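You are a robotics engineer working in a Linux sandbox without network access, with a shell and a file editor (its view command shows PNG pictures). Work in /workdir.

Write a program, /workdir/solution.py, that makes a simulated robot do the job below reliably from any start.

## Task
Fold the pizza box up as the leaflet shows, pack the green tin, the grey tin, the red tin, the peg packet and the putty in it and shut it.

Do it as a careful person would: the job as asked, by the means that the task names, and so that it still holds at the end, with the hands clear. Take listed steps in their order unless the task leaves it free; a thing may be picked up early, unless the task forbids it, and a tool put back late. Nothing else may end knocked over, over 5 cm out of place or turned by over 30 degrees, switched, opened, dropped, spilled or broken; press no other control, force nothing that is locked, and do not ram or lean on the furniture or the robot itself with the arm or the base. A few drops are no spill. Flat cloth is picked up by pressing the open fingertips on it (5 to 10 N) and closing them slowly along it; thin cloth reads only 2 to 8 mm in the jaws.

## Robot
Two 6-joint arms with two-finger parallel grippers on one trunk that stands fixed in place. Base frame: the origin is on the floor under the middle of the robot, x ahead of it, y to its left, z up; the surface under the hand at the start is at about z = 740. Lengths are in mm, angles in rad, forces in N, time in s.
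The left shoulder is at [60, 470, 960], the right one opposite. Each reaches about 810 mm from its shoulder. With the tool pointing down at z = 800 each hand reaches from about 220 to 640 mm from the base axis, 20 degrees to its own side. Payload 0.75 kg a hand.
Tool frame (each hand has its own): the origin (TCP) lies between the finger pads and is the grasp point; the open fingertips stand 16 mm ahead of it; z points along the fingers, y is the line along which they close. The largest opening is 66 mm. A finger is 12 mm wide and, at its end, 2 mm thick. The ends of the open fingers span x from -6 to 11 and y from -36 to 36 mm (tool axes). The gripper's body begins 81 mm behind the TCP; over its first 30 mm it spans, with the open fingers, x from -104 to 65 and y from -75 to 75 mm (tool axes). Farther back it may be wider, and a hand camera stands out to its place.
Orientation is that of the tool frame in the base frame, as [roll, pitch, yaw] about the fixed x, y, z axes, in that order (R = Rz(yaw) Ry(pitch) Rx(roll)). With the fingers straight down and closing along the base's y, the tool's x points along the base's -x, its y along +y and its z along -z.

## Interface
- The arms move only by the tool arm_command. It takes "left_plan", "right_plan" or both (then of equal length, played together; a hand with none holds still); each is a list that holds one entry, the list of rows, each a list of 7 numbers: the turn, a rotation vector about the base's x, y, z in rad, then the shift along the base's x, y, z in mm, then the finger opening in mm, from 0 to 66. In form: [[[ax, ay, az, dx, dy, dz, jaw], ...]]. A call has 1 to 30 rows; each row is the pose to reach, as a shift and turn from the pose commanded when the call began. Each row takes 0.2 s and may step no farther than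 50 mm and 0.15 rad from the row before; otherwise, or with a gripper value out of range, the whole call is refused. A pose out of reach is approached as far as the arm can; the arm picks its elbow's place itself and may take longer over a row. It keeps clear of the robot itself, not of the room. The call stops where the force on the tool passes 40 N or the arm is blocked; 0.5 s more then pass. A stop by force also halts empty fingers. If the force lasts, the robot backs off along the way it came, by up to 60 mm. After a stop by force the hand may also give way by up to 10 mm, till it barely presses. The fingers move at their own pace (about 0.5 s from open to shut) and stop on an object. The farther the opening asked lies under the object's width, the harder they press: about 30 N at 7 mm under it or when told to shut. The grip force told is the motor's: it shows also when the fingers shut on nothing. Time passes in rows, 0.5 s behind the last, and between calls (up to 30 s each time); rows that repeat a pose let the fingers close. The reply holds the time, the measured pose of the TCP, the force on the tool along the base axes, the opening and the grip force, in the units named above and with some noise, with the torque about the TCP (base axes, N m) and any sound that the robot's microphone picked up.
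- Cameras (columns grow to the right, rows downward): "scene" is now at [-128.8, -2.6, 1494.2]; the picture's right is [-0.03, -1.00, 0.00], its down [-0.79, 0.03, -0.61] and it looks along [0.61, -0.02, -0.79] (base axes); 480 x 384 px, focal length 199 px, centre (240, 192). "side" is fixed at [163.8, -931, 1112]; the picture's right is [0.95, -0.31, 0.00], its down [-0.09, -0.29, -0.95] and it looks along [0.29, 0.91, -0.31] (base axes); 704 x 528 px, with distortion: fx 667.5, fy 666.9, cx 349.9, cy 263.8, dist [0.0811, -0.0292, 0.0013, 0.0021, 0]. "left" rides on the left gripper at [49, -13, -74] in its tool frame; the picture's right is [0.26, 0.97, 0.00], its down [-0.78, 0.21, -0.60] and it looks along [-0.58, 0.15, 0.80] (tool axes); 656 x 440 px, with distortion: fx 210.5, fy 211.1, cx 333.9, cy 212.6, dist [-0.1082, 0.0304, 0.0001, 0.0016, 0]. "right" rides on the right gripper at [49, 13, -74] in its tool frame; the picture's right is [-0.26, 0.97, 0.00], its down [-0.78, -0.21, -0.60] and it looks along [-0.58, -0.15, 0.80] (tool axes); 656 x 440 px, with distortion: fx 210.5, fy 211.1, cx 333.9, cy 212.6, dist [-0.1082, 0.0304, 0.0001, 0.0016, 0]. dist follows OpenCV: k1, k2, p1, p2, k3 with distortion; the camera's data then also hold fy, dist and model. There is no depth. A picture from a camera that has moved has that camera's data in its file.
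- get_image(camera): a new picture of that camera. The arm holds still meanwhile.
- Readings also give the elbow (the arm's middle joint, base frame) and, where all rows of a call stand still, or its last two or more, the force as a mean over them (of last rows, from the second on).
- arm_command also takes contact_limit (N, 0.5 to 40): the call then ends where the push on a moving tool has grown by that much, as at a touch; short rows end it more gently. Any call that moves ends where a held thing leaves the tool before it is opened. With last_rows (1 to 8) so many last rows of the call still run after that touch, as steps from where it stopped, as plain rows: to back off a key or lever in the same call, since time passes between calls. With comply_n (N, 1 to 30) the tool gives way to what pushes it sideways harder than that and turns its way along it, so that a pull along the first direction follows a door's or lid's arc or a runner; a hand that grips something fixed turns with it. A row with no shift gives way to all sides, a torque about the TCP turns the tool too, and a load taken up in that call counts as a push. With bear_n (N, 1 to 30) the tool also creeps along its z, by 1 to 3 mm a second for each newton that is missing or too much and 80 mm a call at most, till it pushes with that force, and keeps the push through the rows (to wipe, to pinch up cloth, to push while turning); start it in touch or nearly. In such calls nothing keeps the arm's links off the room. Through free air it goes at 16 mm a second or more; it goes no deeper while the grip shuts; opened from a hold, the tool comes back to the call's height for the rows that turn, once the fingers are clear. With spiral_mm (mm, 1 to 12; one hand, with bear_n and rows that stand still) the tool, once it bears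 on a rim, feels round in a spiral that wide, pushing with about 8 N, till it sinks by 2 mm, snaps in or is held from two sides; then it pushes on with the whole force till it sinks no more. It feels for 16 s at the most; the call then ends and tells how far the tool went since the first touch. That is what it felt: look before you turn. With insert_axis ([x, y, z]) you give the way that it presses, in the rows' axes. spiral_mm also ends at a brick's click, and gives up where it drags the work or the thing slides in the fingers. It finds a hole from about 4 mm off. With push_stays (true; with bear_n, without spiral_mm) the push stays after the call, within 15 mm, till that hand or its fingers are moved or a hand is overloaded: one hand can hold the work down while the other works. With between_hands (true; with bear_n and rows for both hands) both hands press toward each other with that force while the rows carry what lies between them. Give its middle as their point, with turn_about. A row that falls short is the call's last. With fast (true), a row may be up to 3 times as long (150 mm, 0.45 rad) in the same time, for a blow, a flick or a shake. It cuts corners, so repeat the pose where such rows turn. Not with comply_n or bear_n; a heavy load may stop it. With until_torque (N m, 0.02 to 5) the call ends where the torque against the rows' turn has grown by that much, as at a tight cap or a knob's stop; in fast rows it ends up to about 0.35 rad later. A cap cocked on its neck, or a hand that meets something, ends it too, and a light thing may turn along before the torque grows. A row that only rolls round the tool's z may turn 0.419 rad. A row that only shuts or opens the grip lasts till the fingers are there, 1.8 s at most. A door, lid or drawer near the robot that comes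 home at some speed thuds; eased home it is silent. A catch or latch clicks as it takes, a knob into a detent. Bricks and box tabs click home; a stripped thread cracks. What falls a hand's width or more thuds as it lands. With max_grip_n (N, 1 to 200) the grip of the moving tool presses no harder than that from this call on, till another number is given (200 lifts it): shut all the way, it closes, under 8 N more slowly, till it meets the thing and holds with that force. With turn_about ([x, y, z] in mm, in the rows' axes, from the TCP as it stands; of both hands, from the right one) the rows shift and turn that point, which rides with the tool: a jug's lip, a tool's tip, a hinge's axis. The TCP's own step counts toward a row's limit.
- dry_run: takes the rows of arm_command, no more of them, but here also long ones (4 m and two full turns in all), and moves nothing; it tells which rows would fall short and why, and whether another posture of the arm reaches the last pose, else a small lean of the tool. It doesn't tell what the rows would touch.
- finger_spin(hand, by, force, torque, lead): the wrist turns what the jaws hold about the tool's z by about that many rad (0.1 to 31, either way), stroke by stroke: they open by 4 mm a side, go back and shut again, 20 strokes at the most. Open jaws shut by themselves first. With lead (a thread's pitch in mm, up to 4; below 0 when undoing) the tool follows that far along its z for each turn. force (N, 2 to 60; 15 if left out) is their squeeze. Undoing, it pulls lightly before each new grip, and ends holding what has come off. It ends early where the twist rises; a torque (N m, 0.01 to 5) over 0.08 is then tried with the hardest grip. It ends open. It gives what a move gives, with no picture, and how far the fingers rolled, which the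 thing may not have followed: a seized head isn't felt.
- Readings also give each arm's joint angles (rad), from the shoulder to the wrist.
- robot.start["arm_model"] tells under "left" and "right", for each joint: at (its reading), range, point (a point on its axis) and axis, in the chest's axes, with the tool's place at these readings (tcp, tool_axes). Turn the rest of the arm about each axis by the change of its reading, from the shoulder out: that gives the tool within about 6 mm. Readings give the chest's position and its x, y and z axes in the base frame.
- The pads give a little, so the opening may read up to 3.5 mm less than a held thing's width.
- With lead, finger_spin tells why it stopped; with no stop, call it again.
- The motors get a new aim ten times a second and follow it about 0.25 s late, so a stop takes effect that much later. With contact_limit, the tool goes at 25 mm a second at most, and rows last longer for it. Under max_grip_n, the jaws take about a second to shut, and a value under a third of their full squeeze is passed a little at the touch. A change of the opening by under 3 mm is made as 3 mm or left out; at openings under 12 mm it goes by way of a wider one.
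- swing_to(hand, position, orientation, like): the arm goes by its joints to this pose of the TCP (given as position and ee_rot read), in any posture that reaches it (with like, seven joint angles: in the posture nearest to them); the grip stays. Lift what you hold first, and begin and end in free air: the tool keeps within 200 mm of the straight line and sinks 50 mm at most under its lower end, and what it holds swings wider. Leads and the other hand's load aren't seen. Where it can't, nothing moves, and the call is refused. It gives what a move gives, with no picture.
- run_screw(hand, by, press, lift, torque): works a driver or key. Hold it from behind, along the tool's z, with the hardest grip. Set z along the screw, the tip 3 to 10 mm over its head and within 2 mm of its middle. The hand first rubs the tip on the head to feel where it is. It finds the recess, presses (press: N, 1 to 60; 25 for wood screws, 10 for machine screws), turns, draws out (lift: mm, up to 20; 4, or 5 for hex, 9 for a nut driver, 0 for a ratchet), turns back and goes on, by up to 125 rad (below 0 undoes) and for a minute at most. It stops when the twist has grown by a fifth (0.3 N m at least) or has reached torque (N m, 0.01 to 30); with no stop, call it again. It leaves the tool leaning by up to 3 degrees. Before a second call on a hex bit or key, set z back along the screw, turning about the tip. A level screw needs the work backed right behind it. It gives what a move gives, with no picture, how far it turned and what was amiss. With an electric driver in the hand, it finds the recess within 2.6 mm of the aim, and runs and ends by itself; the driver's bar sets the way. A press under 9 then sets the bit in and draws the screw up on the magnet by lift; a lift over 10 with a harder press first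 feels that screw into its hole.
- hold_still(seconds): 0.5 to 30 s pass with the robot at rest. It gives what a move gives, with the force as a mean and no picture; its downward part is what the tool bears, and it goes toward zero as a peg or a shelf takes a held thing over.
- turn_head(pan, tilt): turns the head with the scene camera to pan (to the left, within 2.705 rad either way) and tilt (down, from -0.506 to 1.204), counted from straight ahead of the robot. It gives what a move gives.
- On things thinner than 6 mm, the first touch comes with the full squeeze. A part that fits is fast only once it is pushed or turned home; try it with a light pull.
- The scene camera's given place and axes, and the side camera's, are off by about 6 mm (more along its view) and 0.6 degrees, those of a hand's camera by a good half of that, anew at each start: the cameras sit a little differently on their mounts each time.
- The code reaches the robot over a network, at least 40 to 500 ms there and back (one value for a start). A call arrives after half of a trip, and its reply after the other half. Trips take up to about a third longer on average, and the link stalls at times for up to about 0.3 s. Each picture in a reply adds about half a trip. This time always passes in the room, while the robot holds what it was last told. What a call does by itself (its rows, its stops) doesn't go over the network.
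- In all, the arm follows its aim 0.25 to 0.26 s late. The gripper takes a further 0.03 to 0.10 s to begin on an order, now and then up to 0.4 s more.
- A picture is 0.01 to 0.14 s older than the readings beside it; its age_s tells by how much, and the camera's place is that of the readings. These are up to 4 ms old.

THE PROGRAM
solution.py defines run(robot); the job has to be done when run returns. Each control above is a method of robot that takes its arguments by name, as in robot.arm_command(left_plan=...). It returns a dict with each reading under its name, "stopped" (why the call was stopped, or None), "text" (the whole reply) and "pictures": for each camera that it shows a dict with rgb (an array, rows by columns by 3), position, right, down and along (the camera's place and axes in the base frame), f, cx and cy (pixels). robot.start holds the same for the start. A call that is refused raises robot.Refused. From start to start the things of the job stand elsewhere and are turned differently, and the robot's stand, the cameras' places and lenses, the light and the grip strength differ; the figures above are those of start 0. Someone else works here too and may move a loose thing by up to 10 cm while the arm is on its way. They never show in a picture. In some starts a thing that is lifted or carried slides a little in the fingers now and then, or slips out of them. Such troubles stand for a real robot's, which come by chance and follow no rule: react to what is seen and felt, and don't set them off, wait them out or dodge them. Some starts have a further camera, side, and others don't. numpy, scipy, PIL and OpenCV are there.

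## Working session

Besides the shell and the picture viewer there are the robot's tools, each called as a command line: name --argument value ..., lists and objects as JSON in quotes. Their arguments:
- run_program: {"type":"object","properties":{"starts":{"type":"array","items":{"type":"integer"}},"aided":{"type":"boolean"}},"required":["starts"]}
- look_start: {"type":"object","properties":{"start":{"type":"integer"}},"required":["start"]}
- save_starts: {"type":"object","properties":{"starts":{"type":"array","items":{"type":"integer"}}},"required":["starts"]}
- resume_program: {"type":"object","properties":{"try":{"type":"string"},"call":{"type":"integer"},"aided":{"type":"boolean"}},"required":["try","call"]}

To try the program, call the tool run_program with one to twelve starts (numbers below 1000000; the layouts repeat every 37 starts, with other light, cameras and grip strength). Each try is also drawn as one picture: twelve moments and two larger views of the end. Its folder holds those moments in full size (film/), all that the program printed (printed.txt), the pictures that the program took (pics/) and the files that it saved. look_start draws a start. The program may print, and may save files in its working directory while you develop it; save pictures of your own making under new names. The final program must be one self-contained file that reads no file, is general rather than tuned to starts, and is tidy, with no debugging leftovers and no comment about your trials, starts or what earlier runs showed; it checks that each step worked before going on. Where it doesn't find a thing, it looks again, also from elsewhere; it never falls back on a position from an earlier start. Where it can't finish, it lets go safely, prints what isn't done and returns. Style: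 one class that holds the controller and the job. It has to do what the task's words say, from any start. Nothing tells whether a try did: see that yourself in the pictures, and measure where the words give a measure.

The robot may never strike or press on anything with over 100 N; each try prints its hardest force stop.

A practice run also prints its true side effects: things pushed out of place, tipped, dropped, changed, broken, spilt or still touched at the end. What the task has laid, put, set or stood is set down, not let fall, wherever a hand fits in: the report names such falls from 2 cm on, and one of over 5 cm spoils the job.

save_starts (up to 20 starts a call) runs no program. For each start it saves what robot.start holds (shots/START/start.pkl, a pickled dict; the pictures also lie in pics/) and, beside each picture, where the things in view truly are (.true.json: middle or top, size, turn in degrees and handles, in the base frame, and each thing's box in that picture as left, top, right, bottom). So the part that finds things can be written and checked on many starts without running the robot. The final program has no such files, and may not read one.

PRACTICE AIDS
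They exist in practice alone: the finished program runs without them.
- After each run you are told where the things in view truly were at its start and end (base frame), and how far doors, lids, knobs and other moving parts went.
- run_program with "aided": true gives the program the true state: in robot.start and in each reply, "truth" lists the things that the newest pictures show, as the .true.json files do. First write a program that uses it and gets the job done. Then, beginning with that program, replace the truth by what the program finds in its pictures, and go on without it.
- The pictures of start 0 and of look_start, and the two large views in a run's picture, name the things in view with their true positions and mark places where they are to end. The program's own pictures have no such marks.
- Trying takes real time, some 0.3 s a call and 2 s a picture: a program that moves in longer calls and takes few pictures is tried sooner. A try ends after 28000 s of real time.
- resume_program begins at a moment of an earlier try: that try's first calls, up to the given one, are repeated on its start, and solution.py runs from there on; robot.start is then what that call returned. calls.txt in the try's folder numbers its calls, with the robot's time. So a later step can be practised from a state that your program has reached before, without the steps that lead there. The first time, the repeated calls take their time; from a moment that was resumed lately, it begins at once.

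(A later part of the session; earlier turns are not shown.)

run_program --starts '[0,1,2,3,4,5,6,7]' --aided true

```text
start 0: the program ran to its end; ended at 953 s after 372 calls; force stops 0; side effects: none; picture: runs/056_start0/film.png
truly, at the start (base frame, mm): pizza box middle [353.0, -59.0, 741.0], turned -172.0 degrees; green tin middle [560.0, 147.0, 752.0], turned 104.0 degrees; pizza box inside top [353.0, -61.0, 743.0], turned -172.0 degrees; grey tin middle [652.0, 121.0, 752.0], turned -80.0 degrees; red tin middle [567.0, -24.0, 752.0], turned -116.0 degrees; peg packet middle [599.0, -389.0, 749.0], turned 126.0 degrees; putty middle [553.0, -154.0, 750.0], turned -105.0 degrees; pizza box inner wall middle [329.0, 122.0, 741.0], turned to -0.0 degrees (shut 90.0, open 0.0); pizza box wall top middle [333.0, 92.0, 741.0], turned to -0.0 degrees (shut 90.0, open 0.0); pizza box front wall middle [336.0, 63.0, 741.0], turned to -0.0 degrees (shut 90.0, open 0.0); pizza box left front ear middle [454.0, 78.0, 741.0], turned to -0.0 degrees (shut 90.0, open 0.0); pizza box right front ear middle [220.0, 47.0, 741.0], turned to -0.0 degrees (shut 90.0, open 0.0); small gun middle [395.0, 296.0, 747.0], turned -90.0 degrees; pizza box back wall middle [369.0, -182.0, 741.0], turned to -0.0 degrees (shut 90.0, open 0.0); pizza box lid middle [384.0, -299.0, 741.0], turned to 0.0 degrees (shut 90.0, open 0.0); small gun middle [445.0, 296.0, 747.0], turned -90.0 degrees
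truly, at the end (base frame, mm): pizza box middle [400.0, -20.0, 741.0], turned -178.0 degrees; green tin middle [400.0, 23.0, 755.0], turned -164.0 degrees; pizza box inside top [400.0, -21.0, 743.0], turned -178.0 degrees; grey tin middle [347.0, -3.0, 755.0], turned 131.0 degrees; red tin middle [458.0, 1.0, 755.0], turned 126.0 degrees; peg packet middle [435.0, -60.0, 752.0], turned 92.0 degrees; putty middle [363.0, -61.0, 753.0], turned 32.0 degrees; pizza box wall top middle [398.0, 74.0, 795.0], turned to 86.9 degrees (shut 90.0, open 0.0); pizza box front wall middle [398.0, 77.0, 768.0], turned to 89.5 degrees (shut 90.0, open 0.0); pizza box inner wall middle [398.0, 70.0, 769.0], turned to 92.3 degrees (shut 90.0, open 0.0); pizza box lid flap middle [398.0, 66.0, 770.0], turned to 86.8 degrees (shut 90.0, open 0.0); pizza box right front ear middle [335.0, 72.0, 768.0], turned to 89.6 degrees (shut 90.0, open 0.0); pizza box left front ear middle [460.0, 76.0, 768.0], turned to 89.6 degrees (shut 90.0, open 0.0); pizza box lid middle [400.0, -27.0, 793.0], turned to 93.0 degrees (shut 90.0, open 0.0); pizza box right lid wing middle [313.0, -26.0, 772.0], turned to 88.0 degrees (shut 90.0, open 0.0); pizza box left lid wing middle [488.0, -21.0, 772.0], turned to 89.2 degrees (shut 90.0, open 0.0)
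truly, parts that move: pizza box inner wall turns from 90 (shut) to 0 (open) degrees: -0 at the start, -0 to 111.7 on the way, 92.3 at the end; pizza box wall top turns from 90 (shut) to 0 (open) degrees: -0 at the start, -0 to 90.5 on the way, 86.9 at the end; pizza box front wall turns from 90 (shut) to 0 (open) degrees: -0 at the start, -0 to 91.6 on the way, 89.5 at the end; pizza box left front ear turns from 90 (shut) to 0 (open) degrees: -0 at the start, -15.6 to 150.1 on the way, 89.6 at the end; pizza box right front ear turns from 90 (shut) to 0 (open) degrees: -0 at the start, -14.9 to 150 on the way, 89.6 at the end; pizza box back wall turns from 90 (shut) to 0 (open) degrees: -0 at the start, -0.9 to 90.5 on the way, 87.6 at the end; pizza box lid turns from 90 (shut) to 0 (open) degrees: 0 at the start, -5.4 to 93 on the way, 93 at the end; pizza box left side turns from 90 (shut) to 0 (open) degrees: 0 at the start, 0 to 142 on the way, 89.3 at the end

start 1: the program ran to its end; ended at 942 s after 382 calls; force stops 0; side effects: none; picture: runs/056_start1/film.png
truly, at the start (base frame, mm): pizza box middle [308.0, 9.0, 741.0], turned 180.0 degrees; green tin middle [674.0, 145.0, 752.0], turned -70.0 degrees; pizza box inside top [308.0, 7.0, 743.0], turned 180.0 degrees; grey tin middle [573.0, 90.0, 752.0], turned 92.0 degrees; red tin middle [562.0, -20.0, 752.0], turned -136.0 degrees; peg packet middle [550.0, -162.0, 749.0], turned 4.0 degrees; putty middle [532.0, -234.0, 750.0], turned -14.0 degrees; pizza box left front ear middle [426.0, 132.0, 741.0], turned to -0.0 degrees (shut 90.0, open 0.0); pizza box wall top middle [308.0, 162.0, 741.0], turned to -0.0 degrees (shut 90.0, open 0.0); pizza box front wall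 middle [308.0, 132.0, 741.0], turned to -0.0 degrees (shut 90.0, open 0.0); pizza box inner wall middle [308.0, 192.0, 741.0], turned to -0.0 degrees (shut 90.0, open 0.0); pizza box left lid wing middle [416.0, -236.0, 741.0], turned to 0.0 degrees (shut 90.0, open 0.0); pizza box left side middle [426.0, 9.0, 741.0], turned to 0.0 degrees (shut 90.0, open 0.0); small gun middle [395.0, 346.0, 747.0], turned -90.0 degrees; small gun middle [345.0, 346.0, 747.0], turned -90.0 degrees; pizza box lid middle [308.0, -232.0, 741.0], turned to 0.0 degrees (shut 90.0, open 0.0)
truly, at the end (base frame, mm): pizza box middle [394.0, -14.0, 741.0], turned -179.0 degrees; green tin middle [392.0, 29.0, 755.0], turned 49.0 degrees; pizza box inside top [394.0, -16.0, 743.0], turned -179.0 degrees; grey tin middle [449.0, 3.0, 755.0], turned 123.0 degrees; red tin middle [340.0, 2.0, 755.0], turned 14.0 degrees; peg packet middle [358.0, -58.0, 752.0], turned 30.0 degrees; putty middle [432.0, -56.0, 753.0], turned -30.0 degrees; pizza box wall top middle [392.0, 79.0, 794.0], turned to 93.8 degrees (shut 90.0, open 0.0); pizza box front wall middle [392.0, 83.0, 768.0], turned to 89.5 degrees (shut 90.0, open 0.0); pizza box lid flap middle [393.0, 71.0, 771.0], turned to 87.0 degrees (shut 90.0, open 0.0); pizza box inner wall middle [393.0, 76.0, 768.0], turned to 85.4 degrees (shut 90.0, open 0.0); pizza box left front ear middle [455.0, 81.0, 768.0], turned to 89.6 degrees (shut 90.0, open 0.0); pizza box right front ear middle [330.0, 78.0, 768.0], turned to 89.6 degrees (shut 90.0, open 0.0); pizza box lid middle [394.0, -21.0, 794.0], turned to 92.8 degrees (shut 90.0, open 0.0); pizza box left lid wing middle [482.0, -16.0, 773.0], turned to 89.2 degrees (shut 90.0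, open 0.0); pizza box left side middle [486.0, -12.0, 768.0], turned to 89.7 degrees (shut 90.0, open 0.0)
truly, parts that move: pizza box left front ear turns from 90 (shut) to 0 (open) degrees: -0 at the start, -15 to 150.1 on the way, 89.6 at the end; pizza box wall top turns from 90 (shut) to 0 (open) degrees: -0 at the start, -0 to 96.7 on the way, 93.8 at the end; pizza box front wall turns from 90 (shut) to 0 (open) degrees: -0 at the start, -0 to 91.4 on the way, 89.5 at the end; pizza box inner wall turns from 90 (shut) to 0 (open) degrees: -0 at the start, -1.6 to 110.3 on the way, 85.4 at the end; pizza box left lid wing turns from 90 (shut) to 0 (open) degrees: 0 at the start, 0 to 151.7 on the way, 89.2 at the end; pizza box left side turns from 90 (shut) to 0 (open) degrees: 0 at the start, 0 to 141.9 on the way, 89.7 at the end; pizza box lid turns from 90 (shut) to 0 (open) degrees: 0 at the start, -4.4 to 92.8 on the way, 92.8 at the end; pizza box right lid wing turns from 90 (shut) to 0 (open) degrees: 0 at the start, 0 to 149.1 on the way, 88.9 at the end

start 2: the program ran to its end; ended at 678 s after 245 calls; force stops 0; side effects: none; picture: runs/056_start2/film.png
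truly, at the start (base frame, mm): pizza box middle [361.0, -26.0, 741.0], turned -178.0 degrees; green tin middle [562.0, 15.0, 752.0], turned 104.0 degrees; pizza box inside top [361.0, -28.0, 743.0], turned -178.0 degrees; grey tin middle [579.0, 99.0, 752.0], turned 154.0 degrees; red tin middle [635.0, 72.0, 752.0], turned 96.0 degrees; peg packet middle [601.0, -87.0, 749.0], turned 168.0 degrees; putty middle [592.0, -183.0, 750.0], turned 64.0 degrees; pizza box inner wall middle [354.0, 156.0, 741.0], turned to -0.0 degrees (shut 90.0, open 0.0); pizza box wall top middle [355.0, 127.0, 741.0], turned to -0.0 degrees (shut 90.0, open 0.0); pizza box front wall middle [356.0, 97.0, 741.0], turned to -0.0 degrees (shut 90.0, open 0.0); pizza box right front ear middle [238.0, 92.0, 741.0], turned to -0.0 degrees (shut 90.0, open 0.0); pizza box back wall middle [366.0, -149.0, 741.0], turned to -0.0 degrees (shut 90.0, open 0.0); pizza box right back ear middle [248.0, -153.0, 741.0], turned to 0.0 degrees (shut 90.0, open 0.0); pizza box left front ear middle [474.0, 101.0, 741.0], turned to -0.0 degrees (shut 90.0, open 0.0); pizza box right side middle [243.0, -31.0, 741.0], turned to 0.0 degrees (shut 90.0, open 0.0); pizza box lid middle [371.0, -267.0, 741.0], turned to 0.0 degrees (shut 90.0, open 0.0)
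truly, at the end (base frame, mm): pizza box middle [397.0, -15.0, 741.0], turned -179.0 degrees; green tin middle [562.0, 15.0, 752.0], turned 104.0 degrees; pizza box inside top [397.0, -17.0, 743.0], turned -179.0 degrees; grey tin middle [579.0, 99.0, 752.0], turned 154.0 degrees; red tin middle [635.0, 72.0, 752.0], turned 96.0 degrees; peg packet middle [601.0, -87.0, 749.0], turned 168.0 degrees; putty middle [592.0, -183.0, 750.0], turned 64.0 degrees; pizza box lid flap middle [402.0, -308.0, 886.0], turned to 70.3 degrees (shut 90.0, open 0.0); pizza box right lid wing middle [313.0, -229.0, 835.0], turned to 89.8 degrees (shut 90.0, open 0.0); pizza box lid middle [401.0, -236.0, 816.0], turned to 2.6 degrees (shut 90.0, open 0.0); pizza box left lid wing middle [488.0, -226.0, 835.0], turned to 88.5 degrees (shut 90.0, open 0.0); pizza box wall top middle [396.0, 79.0, 795.0], turned to 87.8 degrees (shut 90.0, open 0.0); pizza box front wall middle [396.0, 82.0, 768.0], turned to 89.5 degrees (shut 90.0, open 0.0); pizza box inner wall middle [396.0, 75.0, 769.0], turned to 91.4 degrees (shut 90.0, open 0.0); pizza box right front ear middle [334.0, 78.0, 768.0], turned to 89.6 degrees (shut 90.0, open 0.0); pizza box left front ear middle [458.0, 79.0, 768.0], turned to 89.6 degrees (shut 90.0, open 0.0)
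truly, parts that move: pizza box inner wall turns from 90 (shut) to 0 (open) degrees: -0 at the start, -1.4 to 111 on the way, 91.4 at the end; pizza box wall top turns from 90 (shut) to 0 (open) degrees: -0 at the start, -0.1 to 96.8 on the way, 87.8 at the end; pizza box front wall turns from 90 (shut) to 0 (open) degrees: -0 at the start, -0 to 91.1 on the way, 89.5 at the end; pizza box right front ear turns from 90 (shut) to 0 (open) degrees: -0 at the start, -15.2 to 149.5 on the way, 89.6 at the end; pizza box back wall turns from 90 (shut) to 0 (open) degrees: -0 at the start, -1.1 to 74 on the way, 29.2 at the end; pizza box right back ear turns from 90 (shut) to 0 (open) degrees: 0 at the start, -14 to 149.4 on the way, 88.5 at the end; pizza box left front ear turns from 90 (shut) to 0 (open) degrees: -0 at the start, -17.2 to 150.3 on the way, 89.6 at the end; pizza box right side turns from 90 (shut) to 0 (open) degrees: 0 at the start, 0 to 140.4 on the way, 89.8 at the end

start 3: the program ran to its end; ended at 911 s after 363 calls; force stops 0; side effects: none; picture: runs/056_start3/film.png
truly, at the start (base frame, mm): pizza box middle [341.0, 61.0, 741.0], turned 157.0 degrees; green tin middle [546.0, 63.0, 752.0], turned 76.0 degrees; pizza box inside top [340.0, 59.0, 743.0], turned 157.0 degrees; grey tin middle [630.0, 233.0, 752.0], turned -35.0 degrees; red tin middle [460.0, 296.0, 752.0], turned 56.0 degrees; peg packet middle [526.0, -8.0, 749.0], turned -145.0 degrees; putty middle [527.0, -203.0, 750.0], turned 128.0 degrees; pizza box back wall middle [293.0, -53.0, 741.0], turned to -0.0 degrees (shut 90.0, open 0.0); pizza box right back ear middle [185.0, -7.0, 741.0], turned to 0.0 degrees (shut 90.0, open 0.0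); pizza box lid middle [247.0, -162.0, 741.0], turned to 0.0 degrees (shut 90.0, open 0.0); pizza box left back ear middle [402.0, -98.0, 741.0], turned to 0.0 degrees (shut 90.0, open 0.0); pizza box right lid wing middle [147.0, -123.0, 741.0], turned to 0.0 degrees (shut 90.0, open 0.0); pizza box wall top middle [400.0, 202.0, 741.0], turned to -0.0 degrees (shut 90.0, open 0.0); pizza box front wall middle [389.0, 174.0, 741.0], turned to -0.0 degrees (shut 90.0, open 0.0); pizza box inner wall middle [411.0, 229.0, 741.0], turned to -0.0 degrees (shut 90.0, open 0.0); pizza box right side middle [232.0, 106.0, 741.0], turned to 0.0 degrees (shut 90.0, open 0.0)
truly, at the end (base frame, mm): pizza box middle [404.0, -6.0, 741.0], turned 179.0 degrees; green tin middle [404.0, 37.0, 755.0], turned -135.0 degrees; pizza box inside top [404.0, -8.0, 743.0], turned 179.0 degrees; grey tin middle [456.0, 12.0, 755.0], turned -37.0 degrees; red tin middle [349.0, 14.0, 755.0], turned 55.0 degrees; peg packet middle [440.0, -47.0, 752.0], turned -91.0 degrees; putty middle [368.0, -45.0, 753.0], turned 88.0 degrees; pizza box wall top middle [406.0, 87.0, 795.0], turned to 87.5 degrees (shut 90.0, open 0.0); pizza box lid flap middle [406.0, 79.0, 772.0], turned to 87.3 degrees (shut 90.0, open 0.0); pizza box front wall middle [406.0, 91.0, 768.0], turned to 89.5 degrees (shut 90.0, open 0.0); pizza box inner wall middle [406.0, 84.0, 769.0], turned to 91.7 degrees (shut 90.0, open 0.0); pizza box right front ear middle [343.0, 89.0, 768.0], turned to 89.6 degrees (shut 90.0, open 0.0); pizza box left front ear middle [468.0, 86.0, 768.0], turned to 89.6 degrees (shut 90.0, open 0.0); pizza box lid middle [404.0, -13.0, 794.0], turned to 92.5 degrees (shut 90.0, open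 0.0); pizza box right lid wing middle [316.0, -8.0, 773.0], turned to 89.2 degrees (shut 90.0, open 0.0); pizza box right side middle [312.0, -4.0, 768.0], turned to 89.7 degrees (shut 90.0, open 0.0)
truly, parts that move: pizza box back wall turns from 90 (shut) to 0 (open) degrees: -0 at the start, -0.9 to 90.5 on the way, 87.6 at the end; pizza box right back ear turns from 90 (shut) to 0 (open) degrees: 0 at the start, -14.9 to 149.3 on the way, 89.5 at the end; pizza box lid turns from 90 (shut) to 0 (open) degrees: 0 at the start, -7.2 to 92.5 on the way, 92.5 at the end; pizza box left back ear turns from 90 (shut) to 0 (open) degrees: 0 at the start, -16.9 to 149.1 on the way, 89.5 at the end; pizza box right lid wing turns from 90 (shut) to 0 (open) degrees: 0 at the start, 0 to 150.9 on the way, 89.2 at the end; pizza box wall top turns from 90 (shut) to 0 (open) degrees: -0 at the start, -0 to 96.5 on the way, 87.5 at the end; pizza box front wall turns from 90 (shut) to 0 (open) degrees: -0 at the start, -0 to 91.4 on the way, 89.5 at the end; pizza box inner wall turns from 90 (shut) to 0 (open) degrees: -0 at the start, -0 to 109.6 on the way, 91.7 at the end

start 4: the program ran to its end; ended at 1027 s after 374 calls; force stops 1, the hardest at 40 N; side effects: none; picture: runs/056_start4/film.png
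truly, at the start (base frame, mm): pizza box middle [295.0, 18.0, 741.0], turned 172.0 degrees; green tin middle [514.0, 68.0, 752.0], turned 66.0 degrees; pizza box inside top [295.0, 16.0, 743.0], turned 172.0 degrees; grey tin middle [646.0, 242.0, 752.0], turned 155.0 degrees; red tin middle [486.0, 257.0, 752.0], turned -126.0 degrees; peg packet middle [548.0, 182.0, 749.0], turned -147.0 degrees; putty middle [513.0, -231.0, 750.0], turned -104.0 degrees; pizza box back wall middle [278.0, -104.0, 741.0], turned to -0.0 degrees (shut 90.0, open 0.0); pizza box inner wall middle [320.0, 199.0, 741.0], turned to -0.0 degrees (shut 90.0, open 0.0); pizza box wall top middle [316.0, 170.0, 741.0], turned to -0.0 degrees (shut 90.0, open 0.0); pizza box right back ear middle [161.0, -87.0, 741.0], turned to 0.0 degrees (shut 90.0, open 0.0); pizza box front wall middle [312.0, 140.0, 741.0], turned to -0.0 degrees (shut 90.0, open 0.0); pizza box left back ear middle [395.0, -120.0, 741.0], turned to 0.0 degrees (shut 90.0, open 0.0); pizza box right side middle [178.0, 34.0, 741.0], turned to 0.0 degrees (shut 90.0, open 0.0); pizza box left side middle [412.0, 1.0, 741.0], turned to 0.0 degrees (shut 90.0, open 0.0); pizza box lid middle [262.0, -221.0, 741.0], turned to 0.0 degrees (shut 90.0, open 0.0)
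truly, at the end (base frame, mm): pizza box middle [392.0, -16.0, 741.0], turned 179.0 degrees; green tin middle [393.0, 13.0, 755.0], turned 8.0 degrees; pizza box inside top [392.0, -18.0, 743.0], turned 179.0 degrees; grey tin middle [447.0, 0.0, 755.0], turned 153.0 degrees; red tin middle [338.0, 2.0, 755.0], turned -155.0 degrees; peg packet middle [356.0, -60.0, 752.0], turned 149.0 degrees; putty middle [428.0, -62.0, 753.0], turned 118.0 degrees; pizza box wall top middle [393.0, 77.0, 795.0], turned to 89.3 degrees (shut 90.0, open 0.0); pizza box front wall middle [394.0, 81.0, 768.0], turned to 89.5 degrees (shut 90.0, open 0.0); pizza box inner wall middle [393.0, 74.0, 768.0], turned to 90.0 degrees (shut 90.0, open 0.0); pizza box lid flap middle [393.0, 70.0, 766.0], turned to 88.2 degrees (shut 90.0, open 0.0); pizza box right front ear middle [331.0, 78.0, 768.0], turned to 89.6 degrees (shut 90.0, open 0.0); pizza box left front ear middle [456.0, 77.0, 768.0], turned to 89.6 degrees (shut 90.0, open 0.0); pizza box lid middle [392.0, -21.0, 791.0], turned to 92.0 degrees (shut 90.0, open 0.0); pizza box right side middle [301.0, -15.0, 768.0], turned to 89.6 degrees (shut 90.0, open 0.0); pizza box left lid wing middle [480.0, -19.0, 770.0], turned to 88.7 degrees (shut 90.0, open 0.0)
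truly, parts that move: pizza box back wall turns from 90 (shut) to 0 (open) degrees: -0 at the start, -0.9 to 90.5 on the way, 90 at the end; pizza box inner wall turns from 90 (shut) to 0 (open) degrees: -0 at the start, -0.3 to 110.8 on the way, 90 at the end; pizza box wall top turns from 90 (shut) to 0 (open) degrees: -0 at the start, -0.1 to 97 on the way, 89.3 at the end; pizza box right back ear turns from 90 (shut) to 0 (open) degrees: 0 at the start, -15 to 149.8 on the way, 89.7 at the end; pizza box front wall turns from 90 (shut) to 0 (open) degrees: -0 at the start, -0 to 91.1 on the way, 89.5 at the end; pizza box left back ear turns from 90 (shut) to 0 (open) degrees: 0 at the start, -14.7 to 148.8 on the way, 89.6 at the end; pizza box right side turns from 90 (shut) to 0 (open) degrees: 0 at the start, 0 to 139.8 on the way, 89.6 at the end; pizza box left side turns from 90 (shut) to 0 (open) degrees: 0 at the start, 0 to 141.8 on the way, 89.1 at the end

start 5: the program ran to its end; ended at 157 s after 93 calls; force stops 2, the hardest at 40 N; side effects: none; picture: runs/056_start5/film.png
truly, at the start (base frame, mm): pizza box middle [297.0, -53.0, 741.0], turned 179.0 degrees; green tin middle [491.0, 86.0, 752.0], turned 91.0 degrees; pizza box inside top [297.0, -55.0, 743.0], turned 179.0 degrees; grey tin middle [627.0, 190.0, 752.0], turned -134.0 degrees; red tin middle [566.0, -123.0, 752.0], turned 94.0 degrees; peg packet middle [510.0, 6.0, 749.0], turned -11.0 degrees; putty middle [506.0, -205.0, 750.0], turned 70.0 degrees; pizza box inner wall middle [301.0, 129.0, 741.0], turned to -0.0 degrees (shut 90.0, open 0.0); pizza box wall top middle [301.0, 100.0, 741.0], turned to -0.0 degrees (shut 90.0, open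 0.0); pizza box front wall middle [300.0, 70.0, 741.0], turned to -0.0 degrees (shut 90.0, open 0.0); pizza box left front ear middle [418.0, 66.0, 741.0], turned to -0.0 degrees (shut 90.0, open 0.0); pizza box back wall middle [294.0, -176.0, 741.0], turned to -0.0 degrees (shut 90.0, open 0.0); pizza box right front ear middle [182.0, 72.0, 741.0], turned to -0.0 degrees (shut 90.0, open 0.0); pizza box left back ear middle [412.0, -179.0, 741.0], turned to 0.0 degrees (shut 90.0, open 0.0); pizza box left side middle [415.0, -56.0, 741.0], turned to 0.0 degrees (shut 90.0, open 0.0); pizza box right back ear middle [176.0, -173.0, 741.0], turned to 0.0 degrees (shut 90.0, open 0.0)
truly, at the end (base frame, mm): pizza box middle [304.0, -52.0, 742.0], turned -180.0 degrees; green tin middle [520.0, 191.0, 752.0], turned 91.0 degrees; pizza box inside top [304.0, -54.0, 743.0], turned -180.0 degrees; grey tin middle [627.0, 190.0, 752.0], turned -134.0 degrees; red tin middle [566.0, -123.0, 752.0], turned 94.0 degrees; peg packet middle [572.0, 139.0, 749.0], turned -60.0 degrees; putty middle [525.0, -374.0, 750.0], turned 60.0 degrees; pizza box front wall middle [304.0, 71.0, 742.0], turned to 0.0 degrees (shut 90.0, open 0.0); pizza box left lid wing middle [414.0, -297.0, 742.0], turned to 0.3 degrees (shut 90.0, open 0.0); pizza box lid middle [306.0, -294.0, 741.0], turned to 0.0 degrees (shut 90.0, open 0.0); pizza box left back ear middle [423.0, -174.0, 742.0], turned to 0.0 degrees (shut 90.0, open 0.0); pizza box wall top middle [303.0, 101.0, 742.0], turned to -0.0 degrees (shut 90.0, open 0.0); pizza box back wall middle [305.0, -176.0, 742.0], turned to -0.0 degrees (shut 90.0, open 0.0); pizza box inner wall middle [303.0, 130.0, 742.0], turned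 to -0.0 degrees (shut 90.0, open 0.0); pizza box left front ear middle [422.0, 71.0, 742.0], turned to 0.0 degrees (shut 90.0, open 0.0); pizza box left side middle [423.0, -52.0, 742.0], turned to 0.1 degrees (shut 90.0, open 0.0)
truly, parts that move: pizza box inner wall turns from 90 (shut) to 0 (open) degrees: -0 at the start, -0 to -0 on the way, -0 at the end; pizza box wall top turns from 90 (shut) to 0 (open) degrees: -0 at the start, -0 to -0 on the way, -0 at the end; pizza box front wall turns from 90 (shut) to 0 (open) degrees: -0 at the start, -0 to 0.1 on the way, 0 at the end; pizza box left front ear turns from 90 (shut) to 0 (open) degrees: -0 at the start, -0 to -0 on the way, 0 at the end; pizza box back wall turns from 90 (shut) to 0 (open) degrees: -0 at the start, -0 to -0 on the way, -0 at the end; pizza box right front ear turns from 90 (shut) to 0 (open) degrees: -0 at the start, -0 to -0 on the way, 0 at the end; pizza box left back ear turns from 90 (shut) to 0 (open) degrees: 0 at the start, 0 to 0 on the way, 0 at the end; pizza box left side turns from 90 (shut) to 0 (open) degrees: 0 at the start, 0 to 0.1 on the way, 0.1 at the end

start 6: the program ran to its end; ended at 308 s after 139 calls; force stops 2, the hardest at 40 N; side effects: none; picture: runs/056_start6/film.png
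truly, at the start (base frame, mm): pizza box middle [298.0, -21.0, 741.0], turned 171.0 degrees; green tin middle [472.0, -10.0, 752.0], turned -117.0 degrees; pizza box inside top [298.0, -23.0, 743.0], turned 171.0 degrees; grey tin middle [556.0, 36.0, 752.0], turned -68.0 degrees; red tin middle [474.0, 190.0, 752.0], turned 87.0 degrees; peg packet middle [482.0, -193.0, 749.0], turned 100.0 degrees; putty middle [564.0, -38.0, 750.0], turned 95.0 degrees; pizza box front wall middle [318.0, 101.0, 741.0], turned to -0.0 degrees (shut 90.0, open 0.0); pizza box wall top middle [323.0, 130.0, 741.0], turned to -0.0 degrees (shut 90.0, open 0.0); pizza box inner wall middle [327.0, 159.0, 741.0], turned to -0.0 degrees (shut 90.0, open 0.0); pizza box left front ear middle [434.0, 81.0, 741.0], turned to -0.0 degrees (shut 90.0, open 0.0); pizza box right front ear middle [201.0, 119.0, 741.0], turned to -0.0 degrees (shut 90.0, open 0.0); pizza box back wall middle [278.0, -143.0, 741.0], turned to -0.0 degrees (shut 90.0, open 0.0); pizza box left side middle [415.0, -40.0, 741.0], turned to 0.0 degrees (shut 90.0, open 0.0); pizza box left back ear middle [395.0, -161.0, 741.0], turned to 0.0 degrees (shut 90.0, open 0.0); pizza box lid middle [259.0, -259.0, 741.0], turned to 0.0 degrees (shut 90.0, open 0.0)
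truly, at the end (base frame, mm): pizza box middle [393.0, -20.0, 741.0], turned 180.0 degrees; green tin middle [571.0, -285.0, 752.0], turned -147.0 degrees; pizza box inside top [393.0, -22.0, 743.0], turned 180.0 degrees; grey tin middle [574.0, 180.0, 752.0], turned -8.0 degrees; red tin middle [523.0, 186.0, 752.0], turned 87.0 degrees; peg packet middle [529.0, -376.0, 749.0], turned 59.0 degrees; putty middle [574.0, -195.0, 750.0], turned 61.0 degrees; pizza box right side middle [276.0, -20.0, 746.0], turned to 8.7 degrees (shut 90.0, open 0.0); pizza box left side middle [488.0, -20.0, 768.0], turned to 84.3 degrees (shut 90.0, open 0.0); pizza box front wall middle [394.0, 103.0, 742.0], turned to 0.2 degrees (shut 90.0, open 0.0); pizza box left front ear middle [490.0, 102.0, 768.0], turned to -4.5 degrees (shut 90.0, open 0.0); pizza box right back ear middle [276.0, -143.0, 746.0], turned to 0.2 degrees (shut 90.0, open 0.0); pizza box wall top middle [394.0, 133.0, 742.0], turned to -0.0 degrees (shut 90.0, open 0.0); pizza box right front ear middle [276.0, 102.0, 746.0], turned to -0.0 degrees (shut 90.0, open 0.0); pizza box back wall middle [393.0, -144.0, 742.0], turned to 0.0 degrees (shut 90.0, open 0.0); pizza box left back ear middle [490.0, -143.0, 768.0], turned to -4.5 degrees (shut 90.0, open 0.0)
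truly, parts that move: pizza box front wall turns from 90 (shut) to 0 (open) degrees: -0 at the start, -0 to 0.2 on the way, 0.2 at the end; pizza box wall top turns from 90 (shut) to 0 (open) degrees: -0 at the start, -0 to -0 on the way, -0 at the end; pizza box inner wall turns from 90 (shut) to 0 (open) degrees: -0 at the start, -0 to -0 on the way, 0 at the end; pizza box left front ear turns from 90 (shut) to 0 (open) degrees: -0 at the start, -16.4 to 0.1 on the way, -4.5 at the end; pizza box right front ear turns from 90 (shut) to 0 (open) degrees: -0 at the start, -0 to -0 on the way, -0 at the end; pizza box back wall turns from 90 (shut) to 0 (open) degrees: -0 at the start, -0 to 0.1 on the way, 0 at the end; pizza box left side turns from 90 (shut) to 0 (open) degrees: 0 at the start, 0 to 142.2 on the way, 84.3 at the end; pizza box left back ear turns from 90 (shut) to 0 (open) degrees: 0 at the start, -16.4 to 0.1 on the way, -4.5 at the end

start 7: the program ran to its end; ended at 1090 s after 446 calls; force stops 0; side effects: none; picture: runs/056_start7/film.png
truly, at the start (base frame, mm): pizza box middle [335.0, -114.0, 741.0], turned -164.0 degrees; green tin middle [472.0, 126.0, 752.0], turned 83.0 degrees; pizza box inside top [335.0, -115.0, 743.0], turned -164.0 degrees; grey tin middle [440.0, 195.0, 752.0], turned -41.0 degrees; red tin middle [584.0, 170.0, 752.0], turned -30.0 degrees; peg packet middle [549.0, 28.0, 749.0], turned 167.0 degrees; putty middle [557.0, -185.0, 750.0], turned 41.0 degrees; small gun middle [395.0, 346.0, 747.0], turned -90.0 degrees; pizza box inner wall middle [285.0, 62.0, 741.0], turned to -0.0 degrees (shut 90.0, open 0.0); small gun middle [345.0, 346.0, 747.0], turned -90.0 degrees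; pizza box left front ear middle [415.0, 36.0, 741.0], turned to -0.0 degrees (shut 90.0, open 0.0); small gun middle [445.0, 346.0, 747.0], turned -90.0 degrees; pizza box wall top middle [293.0, 34.0, 741.0], turned to -0.0 degrees (shut 90.0, open 0.0); anchor locker middle [507.0, 320.0, 747.0], turned -90.0 degrees; pizza box front wall middle [301.0, 5.0, 741.0], turned to -0.0 degrees (shut 90.0, open 0.0); pizza box right side middle [221.0, -146.0, 741.0], turned to 0.0 degrees (shut 90.0, open 0.0)
truly, at the end (base frame, mm): pizza box middle [398.0, 44.0, 741.0], turned -179.0 degrees; green tin middle [396.0, 39.0, 755.0], turned 25.0 degrees; pizza box inside top [398.0, 42.0, 743.0], turned -179.0 degrees; grey tin middle [344.0, 71.0, 755.0], turned -105.0 degrees; red tin middle [452.0, 73.0, 755.0], turned -29.0 degrees; peg packet middle [436.0, 7.0, 752.0], turned 122.0 degrees; putty middle [363.0, 4.0, 753.0], turned 87.0 degrees; pizza box lid flap middle [401.0, -171.0, 951.0], turned to 69.4 degrees (shut 90.0, open 0.0); pizza box lid middle [401.0, -139.0, 855.0], turned to 18.6 degrees (shut 90.0, open 0.0); pizza box wall top middle [396.0, 137.0, 794.0], turned to 90.6 degrees (shut 90.0, open 0.0); pizza box right lid wing middle [314.0, -124.0, 869.0], turned to 91.3 degrees (shut 90.0, open 0.0); pizza box left lid wing middle [492.0, -122.0, 869.0], turned to 79.2 degrees (shut 90.0, open 0.0); pizza box inner wall middle [396.0, 133.0, 768.0], turned to 88.6 degrees (shut 90.0, open 0.0); pizza box front wall middle [396.0, 140.0, 768.0], turned to 89.5 degrees (shut 90.0, open 0.0); pizza box right front ear middle [334.0, 136.0, 768.0], turned to 89.6 degrees (shut 90.0, open 0.0); pizza box left front ear middle [459.0, 138.0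, 768.0], turned to 89.6 degrees (shut 90.0, open 0.0)
truly, parts that move: pizza box inner wall turns from 90 (shut) to 0 (open) degrees: -0 at the start, -0 to 111.1 on the way, 88.6 at the end; pizza box left front ear turns from 90 (shut) to 0 (open) degrees: -0 at the start, -15 to 150.1 on the way, 89.6 at the end; pizza box wall top turns from 90 (shut) to 0 (open) degrees: -0 at the start, -0 to 96.9 on the way, 90.6 at the end; pizza box front wall turns from 90 (shut) to 0 (open) degrees: -0 at the start, -0 to 90.9 on the way, 89.5 at the end; pizza box right side turns from 90 (shut) to 0 (open) degrees: 0 at the start, 0 to 141.6 on the way, 90.1 at the end; pizza box lid turns from 90 (shut) to 0 (open) degrees: 0 at the start, -6.1 to 40 on the way, 18.6 at the end; pizza box right lid wing turns from 90 (shut) to 0 (open) degrees: 0 at the start, 0 to 153 on the way, 91.3 at the end; pizza box back wall turns from 90 (shut) to 0 (open) degrees: -0 at the start, -0.5 to 90.7 on the way, 90.6 at the end
```

```bash
cd /workdir; ./s
```

```text
== /workdir/runs/056_start0
FINISHED
real 1320
== /workdir/runs/056_start1
Trouble with the front wall: the inner wall isn't between the fingers
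  !! call 359 stopped: stopped in row 8 (left hand): the held thing left the tool; the commanded pose is now the measured one
FINISHED
real 1299
== /workdir/runs/056_start2
Trouble with packing the green tin: no hand gets at the green tin
Trouble with packing the green tin: no hand gets at the green tin
FAILED 14 packing the green tin
real 917
== /workdir/runs/056_start3
FINISHED
real 1229
== /workdir/runs/056_start4
  !! call 64 stopped: stopped in row 14 (left hand): the force on the tool passed its limit at 40 N (the readings are from after the stop); the comman
Trouble with laying the blank out: stopped in row 14 (left hand): the force on the tool passed its limit at 40 N (the readings are from after the stop
  !! call 351 stopped: stopped in row 8 (left hand): the held thing left the tool; the commanded pose is now the measured one
FINISHED
real 1315
== /workdir/runs/056_start5
  !! call 71 stopped: stopped in row 7 (right hand): the force on the tool passed its limit at 40 N (the readings are from after the stop); the comman
Trouble with laying the blank out: stopped in row 7 (right hand): the force on the tool passed its limit at 40 N (the readings are from after the stop
  !! call 87 stopped: stopped in row 7 (right hand): the force on the tool passed its limit at 40 N (the readings are from after the stop); the comman
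Trouble with laying the blank out: stopped in row 7 (right hand): the force on the tool passed its limit at 40 N (the readings are from after the stop
FAILED 1 laying the blank out
real 211
== /workdir/runs/056_start6
  !! call 122 stopped: stopped in row 7 (left hand): the force on the tool passed its limit at 40 N (the readings are from after the stop); the comman
Trouble with the near side: stopped in row 7 (left hand): the force on the tool passed its limit at 40 N (the readings are from after the stop); the c
  !! call 133 stopped: stopped in row 8 (left hand): the force on the tool passed its limit at 40 N (the readings are from after the stop); the comman
Trouble with the near side: stopped in row 8 (left hand): the force on the tool passed its limit at 40 N (the readings are from after the stop); the c
FAILED 3 the near side
real 389
== /workdir/runs/056_start7
Trouble with laying the blank out: the box doesn't slide into place
  !! call 366 stopped: stopped in row 8 (left hand): the held thing left the tool; the commanded pose is now the measured one
Trouble with shutting the lid: the box doesn't look as it should
Trouble with shutting the lid: the box doesn't slide into place
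FAILED 19 shutting the lid
real 1420
```

```bash
cd /workdir && for s in 0 1 2 3 4 5 6 7; do echo "== $s"; sed -n '/STEP 1 /,/STEP 2 /p' runs/056_start$s/out.txt | grep -E "dragging|fit|!!" | cut -c1-165; done
```

```text
== 0
[59] fit 0.95 [351.6 -53.8   7.4] err [-0.1  0.1 -0. ] 
[61] dragging L [-18.4  46.7   2.8] e[-18.4 -13.3   0.8] g0 f[-6  0 12] R [  61.7 -207.6    1.7] e[  1.7 -12.6  -0.3] g0 f[ -8 -10  16] | box=378 -40 741 y6 t0
[66] fit 0.95 [388.9 -21.1   3.7] err [-0.1  1.1  0.3] 
[68] dragging L [-10.7  52.8   2.7] e[-10.7  -7.2   0.7] g0 f[-6  2 11] R [  63.4 -200.2    2.2] e[ 3.4 -5.2  0.2] g0 f[8 2 2] | box=390 -27 741 y4 t0
[73] fit 0.96 [392.  -18.7   2.8] err [-0.1  0.6  0.4] 
[75] dragging L [-7.7 56.9  2.9] e[-7.7 -3.1  0.9] g0 f[-4  2  9] R [  63.4 -199.5    2.2] e[ 3.4 -4.5  0.2] g0 f[8 3 2] | box=393 -24 741 y3 t0
[80] fit 0.95 [394.1 -18.7   2.5] err [0.  1.6 0.1] 
[82] dragging L [-5.2 56.9  2.9] e[-5.2 -3.1  0.9] g0 f[ 3 -5  4] R [  65.2 -200.4    2.2] e[ 5.2 -5.4  0.2] g0 f[8 1 3] | box=394 -24 741 y2 t0
[87] fit 0.96 [394.4 -17.9   2. ] err [0.3 0.5 0.6] 
== 1
[67] fit 0.96 [306.8  10.9  -0.1] err [-0.2  0.4 -0. ] 
[69] dragging L [-13.1  54.1   3.2] e[-13.1  -5.9   1.2] g0 f[-10   8  17] R [  52.6 -189.3    2.5] e[-7.4  5.7  0.5] g0 f[-11  -3  14] | FW=1 box=375 -13 741 y4 t0
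[74] fit 0.97 [384.5 -12.1   3.3] err [0.5 0.5 0.3] 
[76] dragging L [-10.6  56.4   2.9] e[-10.6  -3.6   0.9] g0 f[-11  10  18] R [  60.9 -195.3    2.6] e[ 0.9 -0.3  0.6] g0 f[6 4 3] | box=388 -16 741 y3 t0
[81] fit 0.97 [390.7 -16.1   1.8] err [ 0.7  0.4 -0.2] 
== 2
[33] fit 0.95 [366.4 -26.6   2.1] err [ 0.   0.2 -0. ] 
[35] dragging L [-18.4  48.    2.7] e[-18.4 -12.    0.7] g0 f[-12   6  16] R [  58.5 -203.3    2.1] e[-1.5 -8.3  0.1] g0 f[-11  -8  16] | box=376 -25 741 y4 t0
[40] fit 0.95 [395.4 -14.8   1.7] err [ 0.1 -0.  -0.5] 
== 3
[63] fit 0.94 [345.6  65.3 -22.8] err [ 0.2 -0.1 -0. ] 
[65] dragging L [ 7.4 70.2  2.9] e[ 7.4 10.2  0.9] g0 f[-6 12 17] R [  51.  -185.5    3. ] e[-9.   9.5  1. ] g0 f[-10  -2  14] | FFE=0.7 FW=0.7 box=391 3 741 y-6 t0
[70] fit 0.94 [398.1  -3.6  -4. ] err [ 0.4 -0.2 -0.2] 
[72] dragging L [ 4.8 68.   3. ] e[4.8 8.  1. ] g0 f[3 1 5] R [  52.3 -192.2    3. ] e[-7.7  2.8  1. ] g0 f[-13  -5  16] | box=395 -9 742 y-3 t0
[77] fit 0.94 [402.3  -7.7  -1.6] err [-0.4 -0.2 -0.8] 
[79] dragging L [ 6.3 66.5  2.9] e[6.3 6.5 0.9] g0 f[ 6 -3  6] R [  60.4 -194.     3. ] e[0.4 1.  1. ] g0 f[5 6 4] | box=398 -12 741 y-2 t0
[84] fit 0.94 [402.2  -8.9  -1.6] err [-0.5  0.5  0.2] 
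== 4
[62] fit 0.87 [300.7  21.   -7.9] err [0.  0.2 0. ] 
  !! call 64 stopped: stopped in row 14 (left hand): the force on the tool passed its limit at 40 N (the readings are from after the stop); the commanded pose is now
[72] fit 0.95 [347.7   1.6  -1.6] err [-0.   0.7  0.3] 
[84] fit 0.95 [347.9   1.7  -1.6] err [0.2 0.8 0.3] 
[86] dragging L [-11.   57.5   2.8] e[-11.   -2.5   0.8] g0 f[-12  12  21] R [  54.8 -193.     2.4] e[-5.2  2.   0.4] g0 f[-10  -5  14] | FW=0.6 box=377 -16 741 y2 t
[91] fit 0.96 [392.1 -13.9   1.5] err [0.3 0.1 0.4] 
== 5
[69] fit 0.96 [300.1 -51.1  -1.6] err [0.1 0.1 0. ] 
  !! call 71 stopped: stopped in row 7 (right hand): the force on the tool passed its limit at 40 N (the readings are from after the stop); the commanded pose is now
[79] fit 0.97 [306.  -50.3  -0.2] err [-0.  -0.   0.5] 
[85] fit 0.97 [305.8 -50.2  -0.2] err [-0.2  0.   0.5] 
  !! call 87 stopped: stopped in row 7 (right hand): the force on the tool passed its limit at 40 N (the readings are from after the stop); the commanded pose is now
== 6
[88] fit 0.93 [299.2 -16.2  -9.2] err [-0.1  0.2  0. ] 
[90] dragging L [-14.8  53.2   2.5] e[-14.8  -6.8   0.5] g0 f[-8  3 14] R [  52.8 -194.7    2. ] e[-7.2  0.3 -0. ] g0 f[-12  -5  15] | FW=0.6 box=378 -23 741 y1 t0
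[95] fit 0.96 [392.1 -15.6   0.1] err [-0.2  0.2  0.4] 
== 7
[68] fit 0.97 [ 339.  -112.4   15.8] err [-0.2 -0.   0. ] 
[70] dragging L [-10.2  53.9   2.7] e[-10.2  -6.1   0.7] g0 f[-1 -4  3] R [  66.7 -208.9    1.4] e[  6.7 -13.9  -0.6] g0 f[-4 -7 10] | FW=0.8 box=376 -41 742 y8 t0
[75] fit 0.97 [381.9 -36.    7.8] err [ 0.5 -0.4  0.1] 
[77] dragging L [-9.8 53.9  2.8] e[-9.8 -6.1  0.8] g0 f[ 1 -5  6] R [  60.8 -197.6    1.9] e[ 0.8 -2.6 -0.1] g0 f[2 0 0] | box=384 -25 741 y5 t0
[82] fit 0.96 [391.2 -21.7   4.2] err [ 0.7 -0.1  0.4] 
[84] dragging L [-10.9  54.6   2.5] e[-10.9  -5.4   0.5] g0 f[-1 -3  3] R [  63.2 -200.1    1.7] e[ 3.2 -5.1 -0.3] g0 f[8 4 1] | box=386 -21 741 y4 t0
[89] fit 0.96 [393.1 -18.8   2.9] err [ 0.6 -0.2  0.1] 
[91] dragging L [-7.5 56.5  2.7] e[-7.5 -3.5  0.7] g0 f[-1 -2  3] R [  63.7 -199.4    1.6] e[ 3.7 -4.4 -0.4] g0 f[8 2 4] | box=387 -19 741 y2 t0
[96] fit 0.97 [392.5 -16.5   2. ] err [-0.   0.2  0.3] 
[98] dragging L [-6.7 56.3  2.5] e[-6.7 -3.7  0.5] g0 f[-7  5 16] R [  62.1 -197.5    1.3] e[ 2.1 -2.5 -0.7] g0 f[6 2 2] | box=388 -18 741 y2 t0
[103] fit 0.96 [393.  -16.1   1.9] err [0.4 0.5 0.1] 
[109] fit 0.97 [393.  -16.    1.8] err [0.4 0.6 0.1] 
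[115] fit 0.96 [392.9 -16.2   1.9] err [0.3 0.4 0.1] 
```

```bash
cd /workdir && for s in 7 4; do echo "== $s"; sed -n '/STEP 19 /,$p' runs/056_start$s/out.txt | cut -c1-200 | head -22; done; echo; sed -n '/STEP 6 /,/STEP 7 /p' runs/056_start1/out.txt | cut -c1-150 | head -16
```

```text
== 7
== STEP 19 shutting the lid
[364] fit 0.94 [395.6 -16.5   1.3] err [ 0.  -1.9  0.5] FFE=95(90) top=90(88) front=94(90) NFE=97(90) flap=83(69)
  !! call 366 stopped: stopped in row 8 (left hand): the held thing left the tool; the commanded pose is now the measured one
[372] up L [ 1.  98.3 34. ] e[ 1.   6.7 -7.9] g23 f[ 0  4 10] R [  8.6 -89.1  69.8] e[  8.6 -12.2  -0.2] g65 f[ -7 -16  10] | FBE=96 NBE=95 back=91 box=397 -9 743 y4 t1 inner=87 lid=40 top=92
[373] left away R [ -0.  -76.6  67.9] e[-0.   0.4 -2.1] g66 f[-4 -5  3] | FBE=92 FW=82 NBE=92 box=392 8 741 y1 t0 inner=89 lid=37 top=91
[374] down R [  2.  -70.6  65. ] e[2.  0.8 4.6] g66 f[-5 -7  9] | box=393 13 741 y2 t0 lid=40
[375] tuck L [  1.3  93.1 112. ] e[ 1.3 -0.3  0.6] g0 f[-3  2  2] R [  2.2 -70.3  65. ] e[2.2 1.1 4.6] g66 f[-4 -6  9] | box=393 14 741 y2 t0
[376] tuck L [ -1.6  88.8 106.2] e[-1.6 -0.2 -0.1] g0 f[-3  4  1] R [  2.3 -70.2  65. ] e[2.3 1.2 4.6] g66 f[-4 -5  8] |
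[377] tuck L [ -2.2  80.1 101. ] e[-2.2 -1.1 -0.7] g0 f[-4  4  3] R [  2.3 -70.1  65. ] e[2.3 1.3 4.6] g66 f[-4 -6  8] |
[378] tuck L [ -3.7  64.7 102.6] e[-3.7 -6.3  2.8] g0 f[-4  4  2] R [  2.1 -69.8  64.6] e[2.1 1.6 4.2] g66 f[-4 -5  7] | NW=91
[379] in L [-4.9 70.4 82.3] e[-4.9 -6.7  3.4] g0 f[ 1 -1  2] R [  4.6 -67.1  64.5] e[4.6 2.4 9.7] g66 f[-6 -9 17] | box=395 18 741 y2 t0
[380] in L [-3.3 74.9 61.9] e[-3.3 -6.6  4.8] g0 f[1 0 3] R [  6.2 -64.8  64.1] e[ 6.2  3.1 16.2] g66 f[ -8 -11  24] | FBE=93 box=396 20 741 y2 t0
[381] left away R [  6.6 -64.2  64. ] e[ 6.6  3.6 16.2] g66 f[ -7 -10  22] | NBE=93 box=396 21 741 y2 t0
[382] home R [  8.3 -62.8  61.9] e[ 8.3  4.4 23.6] g66 f[-11 -15  33] | FBE=92 NBE=92 box=399 24 741 y1 t0
[383] home R [  8.3 -62.8  61.9] e[ 8.3  4.4 23.6] g66 f[-11 -15  33] | FBE=95 NBE=94 box=400 27 741 y2 t0
[385] free R [  1.  -68.3 129.4] e[ 1.  -1.2 -0.6] g66 f[ 0  0 -3] | FW=79 box=398 40 741 y1 t0 flap=70 lid=24
[388] fit 0.22 [404.3 -40.    1.2] err [  2.5 -81.3   1.5] FFE=95(90) front=94(90) lid=15(19) NFE=97(90) flap=88(69)
Trouble with shutting the lid: the box doesn't look as it should
[394] fit 0.60 [402.9   2.2   0.8] err [  1.1 -39.1   1. ] FFE=95(90) front=93(90) lid=-23(19) NFE=97(90) FW=83(79) flap=95(69)
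[397] fit 0.61 [402.3   3.2   0.7] err [  0.5 -38.1   1. ] FFE=95(90) lid=-22(19) NFE=97(90) flap=96(69)
[400] dragging L [10.7 95.6 27. ] e[10.7  2.4 13. ] g0 f[-6 10 16] | FBE=89 FS=89 box=398 40 741 y0 t0 flap=69
[401] dragged L [ 2.5 91.2 27.1] e[11.1 -0.1 13.1] g0 f[ 6 -4  5] | NBE=87
== 4
== STEP 19 shutting the lid
[349] fit 0.94 [397.8 -17.5  -0.9] err [ 0.1 -1.6  0. ] top=90(87) front=94(90) FFE=97(90) NFE=96(90) FW=93(89) NW=90(87) flap=85(69)
  !! call 351 stopped: stopped in row 8 (left hand): the held thing left the tool; the commanded pose is now the measured one
[357] up L [ 1.4 93.6 41.4] e[ 1.4  2.1 -0.6] g19 f[ 1  2 12] R [  0.1 -76.7  68.7] e[ 0.1  0.3 -1.3] g66 f[-3 -6  4] | FBE=90 NBE=90 back=91 box=392 -19 744 y-1 t2 inner=90 lid=58 top=89
[358] left away R [  0.1 -75.6  67.7] e[ 0.1  1.3 -2.4] g65 f[-2 -4  3] | box=392 -17 741 y-1 t0 lid=56
[359] down R [  0.  -71.   59.6] e[ 0.   0.5 -0.8] g66 f[-4 -4  4] | NW=88 lid=66
[360] tuck L [  0.2  94.3 111.7] e[0.2 0.9 0.3] g0 f[-3  3  3] R [  0.1 -70.8  59.5] e[ 0.1  0.7 -0.9] g65 f[-3 -3  4] | box=392 -16 741 y-1 t0
[361] tuck L [  0.5  90.  105.7] e[ 0.5  1.  -0.5] g0 f[-6  5  3] R [  0.2 -70.7  59.1] e[ 0.2  0.7 -1.3] g66 f[-2 -3  2] | back=90 flap=81 lid=68
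[362] tuck L [  0.6  83.3 100.6] e[ 0.6  2.1 -1. ] g0 f[-5  6  3] R [  0.3 -70.6  59.1] e[ 0.3  0.8 -1.3] g65 f[-2 -3  3] | back=88 flap=98 lid=70
[363] tuck L [ 1.2 71.9 99.7] e[ 1.2  0.9 -0.1] g0 f[-5  8  2] R [  0.4 -70.6  59.1] e[ 0.4  0.8 -1.3] g65 f[-2 -4  4] | flap=126
[364] in L [ 0.9 75.5 78.8] e[ 0.9 -1.6 -0.1] g0 f[0 2 2] R [  0.3 -69.8  53.8] e[ 0.3 -0.3 -0.9] g66 f[-3 -6  8] | FBE=89 NBE=89 back=87 flap=123 lid=77
[365] in L [-0.5 79.9 56.7] e[-0.5 -1.5 -0.5] g0 f[3 1 0] R [  0.3 -68.4  46.4] e[ 0.3 -0.5 -1.4] g66 f[-3 -4  8] | box=392 -17 741 y-1 t0 flap=118 lid=85
[366] left away R [  0.1 -68.7  43.7] e[ 0.1 -0.9 -4.2] g66 f[-1 -2  4] | flap=91 lid=88
[367] home R [ -1.1 -67.1  36.9] e[-1.1  0.  -1.4] g66 f[-5 -4 12] | FBE=90 NBE=90 back=90 box=392 -18 741 y-1 t0 flap=88 lid=92
[368] home R [ -1.1 -67.1  36.9] e[-1.1  0.  -1.4] g66 f[-5 -4 12] | box=392 -17 741 y-1 t0 flap=89
[370] free R [ -0.2 -64.  129.3] e[-0.2  3.2 -0.7] g66 f[ 0  1 -3] | box=392 -16 741 y-1 t0 flap=88
[373] fit 0.96 [398.4 -14.4  -0.5] err [ 0.6 -1.4  0.3] front=96(90) lid=100(92) FFE=97(90) NFE=96(90) FW=93(89)
CHECKPOINT 19 call 374 t 1027.1 real 1315
FINISHED
real 1315

== STEP 6 the front wall
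[145] met L [  6.  187.1   3.4] e[1.  0.4 1.1] g40 f[-1  6 -2] | NBE=-1.1 NFE=89 NS=84
[147] under L [  5.8 186.8   3.4] e[ 0.8 -0.   1.1] g40 f[ 0  6 -2] |
[148] 90 L [  1.6  79.  112.1] e[-3.4 -3.2  1.4] g39 f[-5  5  1] | front=2.4 top=3.3
[149] rest L [  4.7 190.2  68.8] e[-0.3 -0.4 -1.3] g39 f[ 5 -3 -4] | inner=-1.6
[151] pinch inner wall L [  4.9 165.4  54.9] e[-0.1  0.2 -1.2] g0 f[-3  2  2] | front=2.5
Trouble with the front wall: the inner wall isn't between the fingers
[157] fit 0.96 [390.6 -13.9   1.8] err [ 0.7 -0.3 -0.2] FFE=97(89) top=0(3) front=3(2) NFE=96(89)
[160] met L [  5.6 186.    3.6] e[ 0.6 -0.8  1.3] g40 f[ 1  4 -2] | front=1.8
[162] under L [  5.3 185.6   4.4] e[ 0.3 -1.2  2.1] g40 f[-3  8  0] | front=1.4 inner=0 top=4.7
[163] 90 L [  3.7  81.4 111. ] e[-1.3 -0.9  0.3] g39 f[-6  7  0] | front=80 inner=7 top=13
[164] rest L [  5.9 190.1  69.7] e[ 0.9 -0.5 -0.4] g39 f[ 6 -3 -4] | front=37 inner=1.4 top=7
[166] pinch inner wall L [  5.5 165.4  55.1] e[ 0.5  0.2 -1. ] g2 f[-4  2  2] | front=35 inner=1.8
[167] creased L [  5.9 125.9  76.9] e[ 0.9 -0.9  3.8] g2 f[-5  5  4] | front=51 inner=26 top=23
[168] up L [ 6.1 94.7 88.3] e[ 1.1  4.4 -0.3] g2 f[-7 11  0] | front=84 inner=9 top=10
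[169] over 15 L [ 5.8 70.3 88.1] e[0.8 0.6 1.1] g30 f[ 6 -7 -1] | FFE=90 NFE=90 front=90 inner=12 top=11
```

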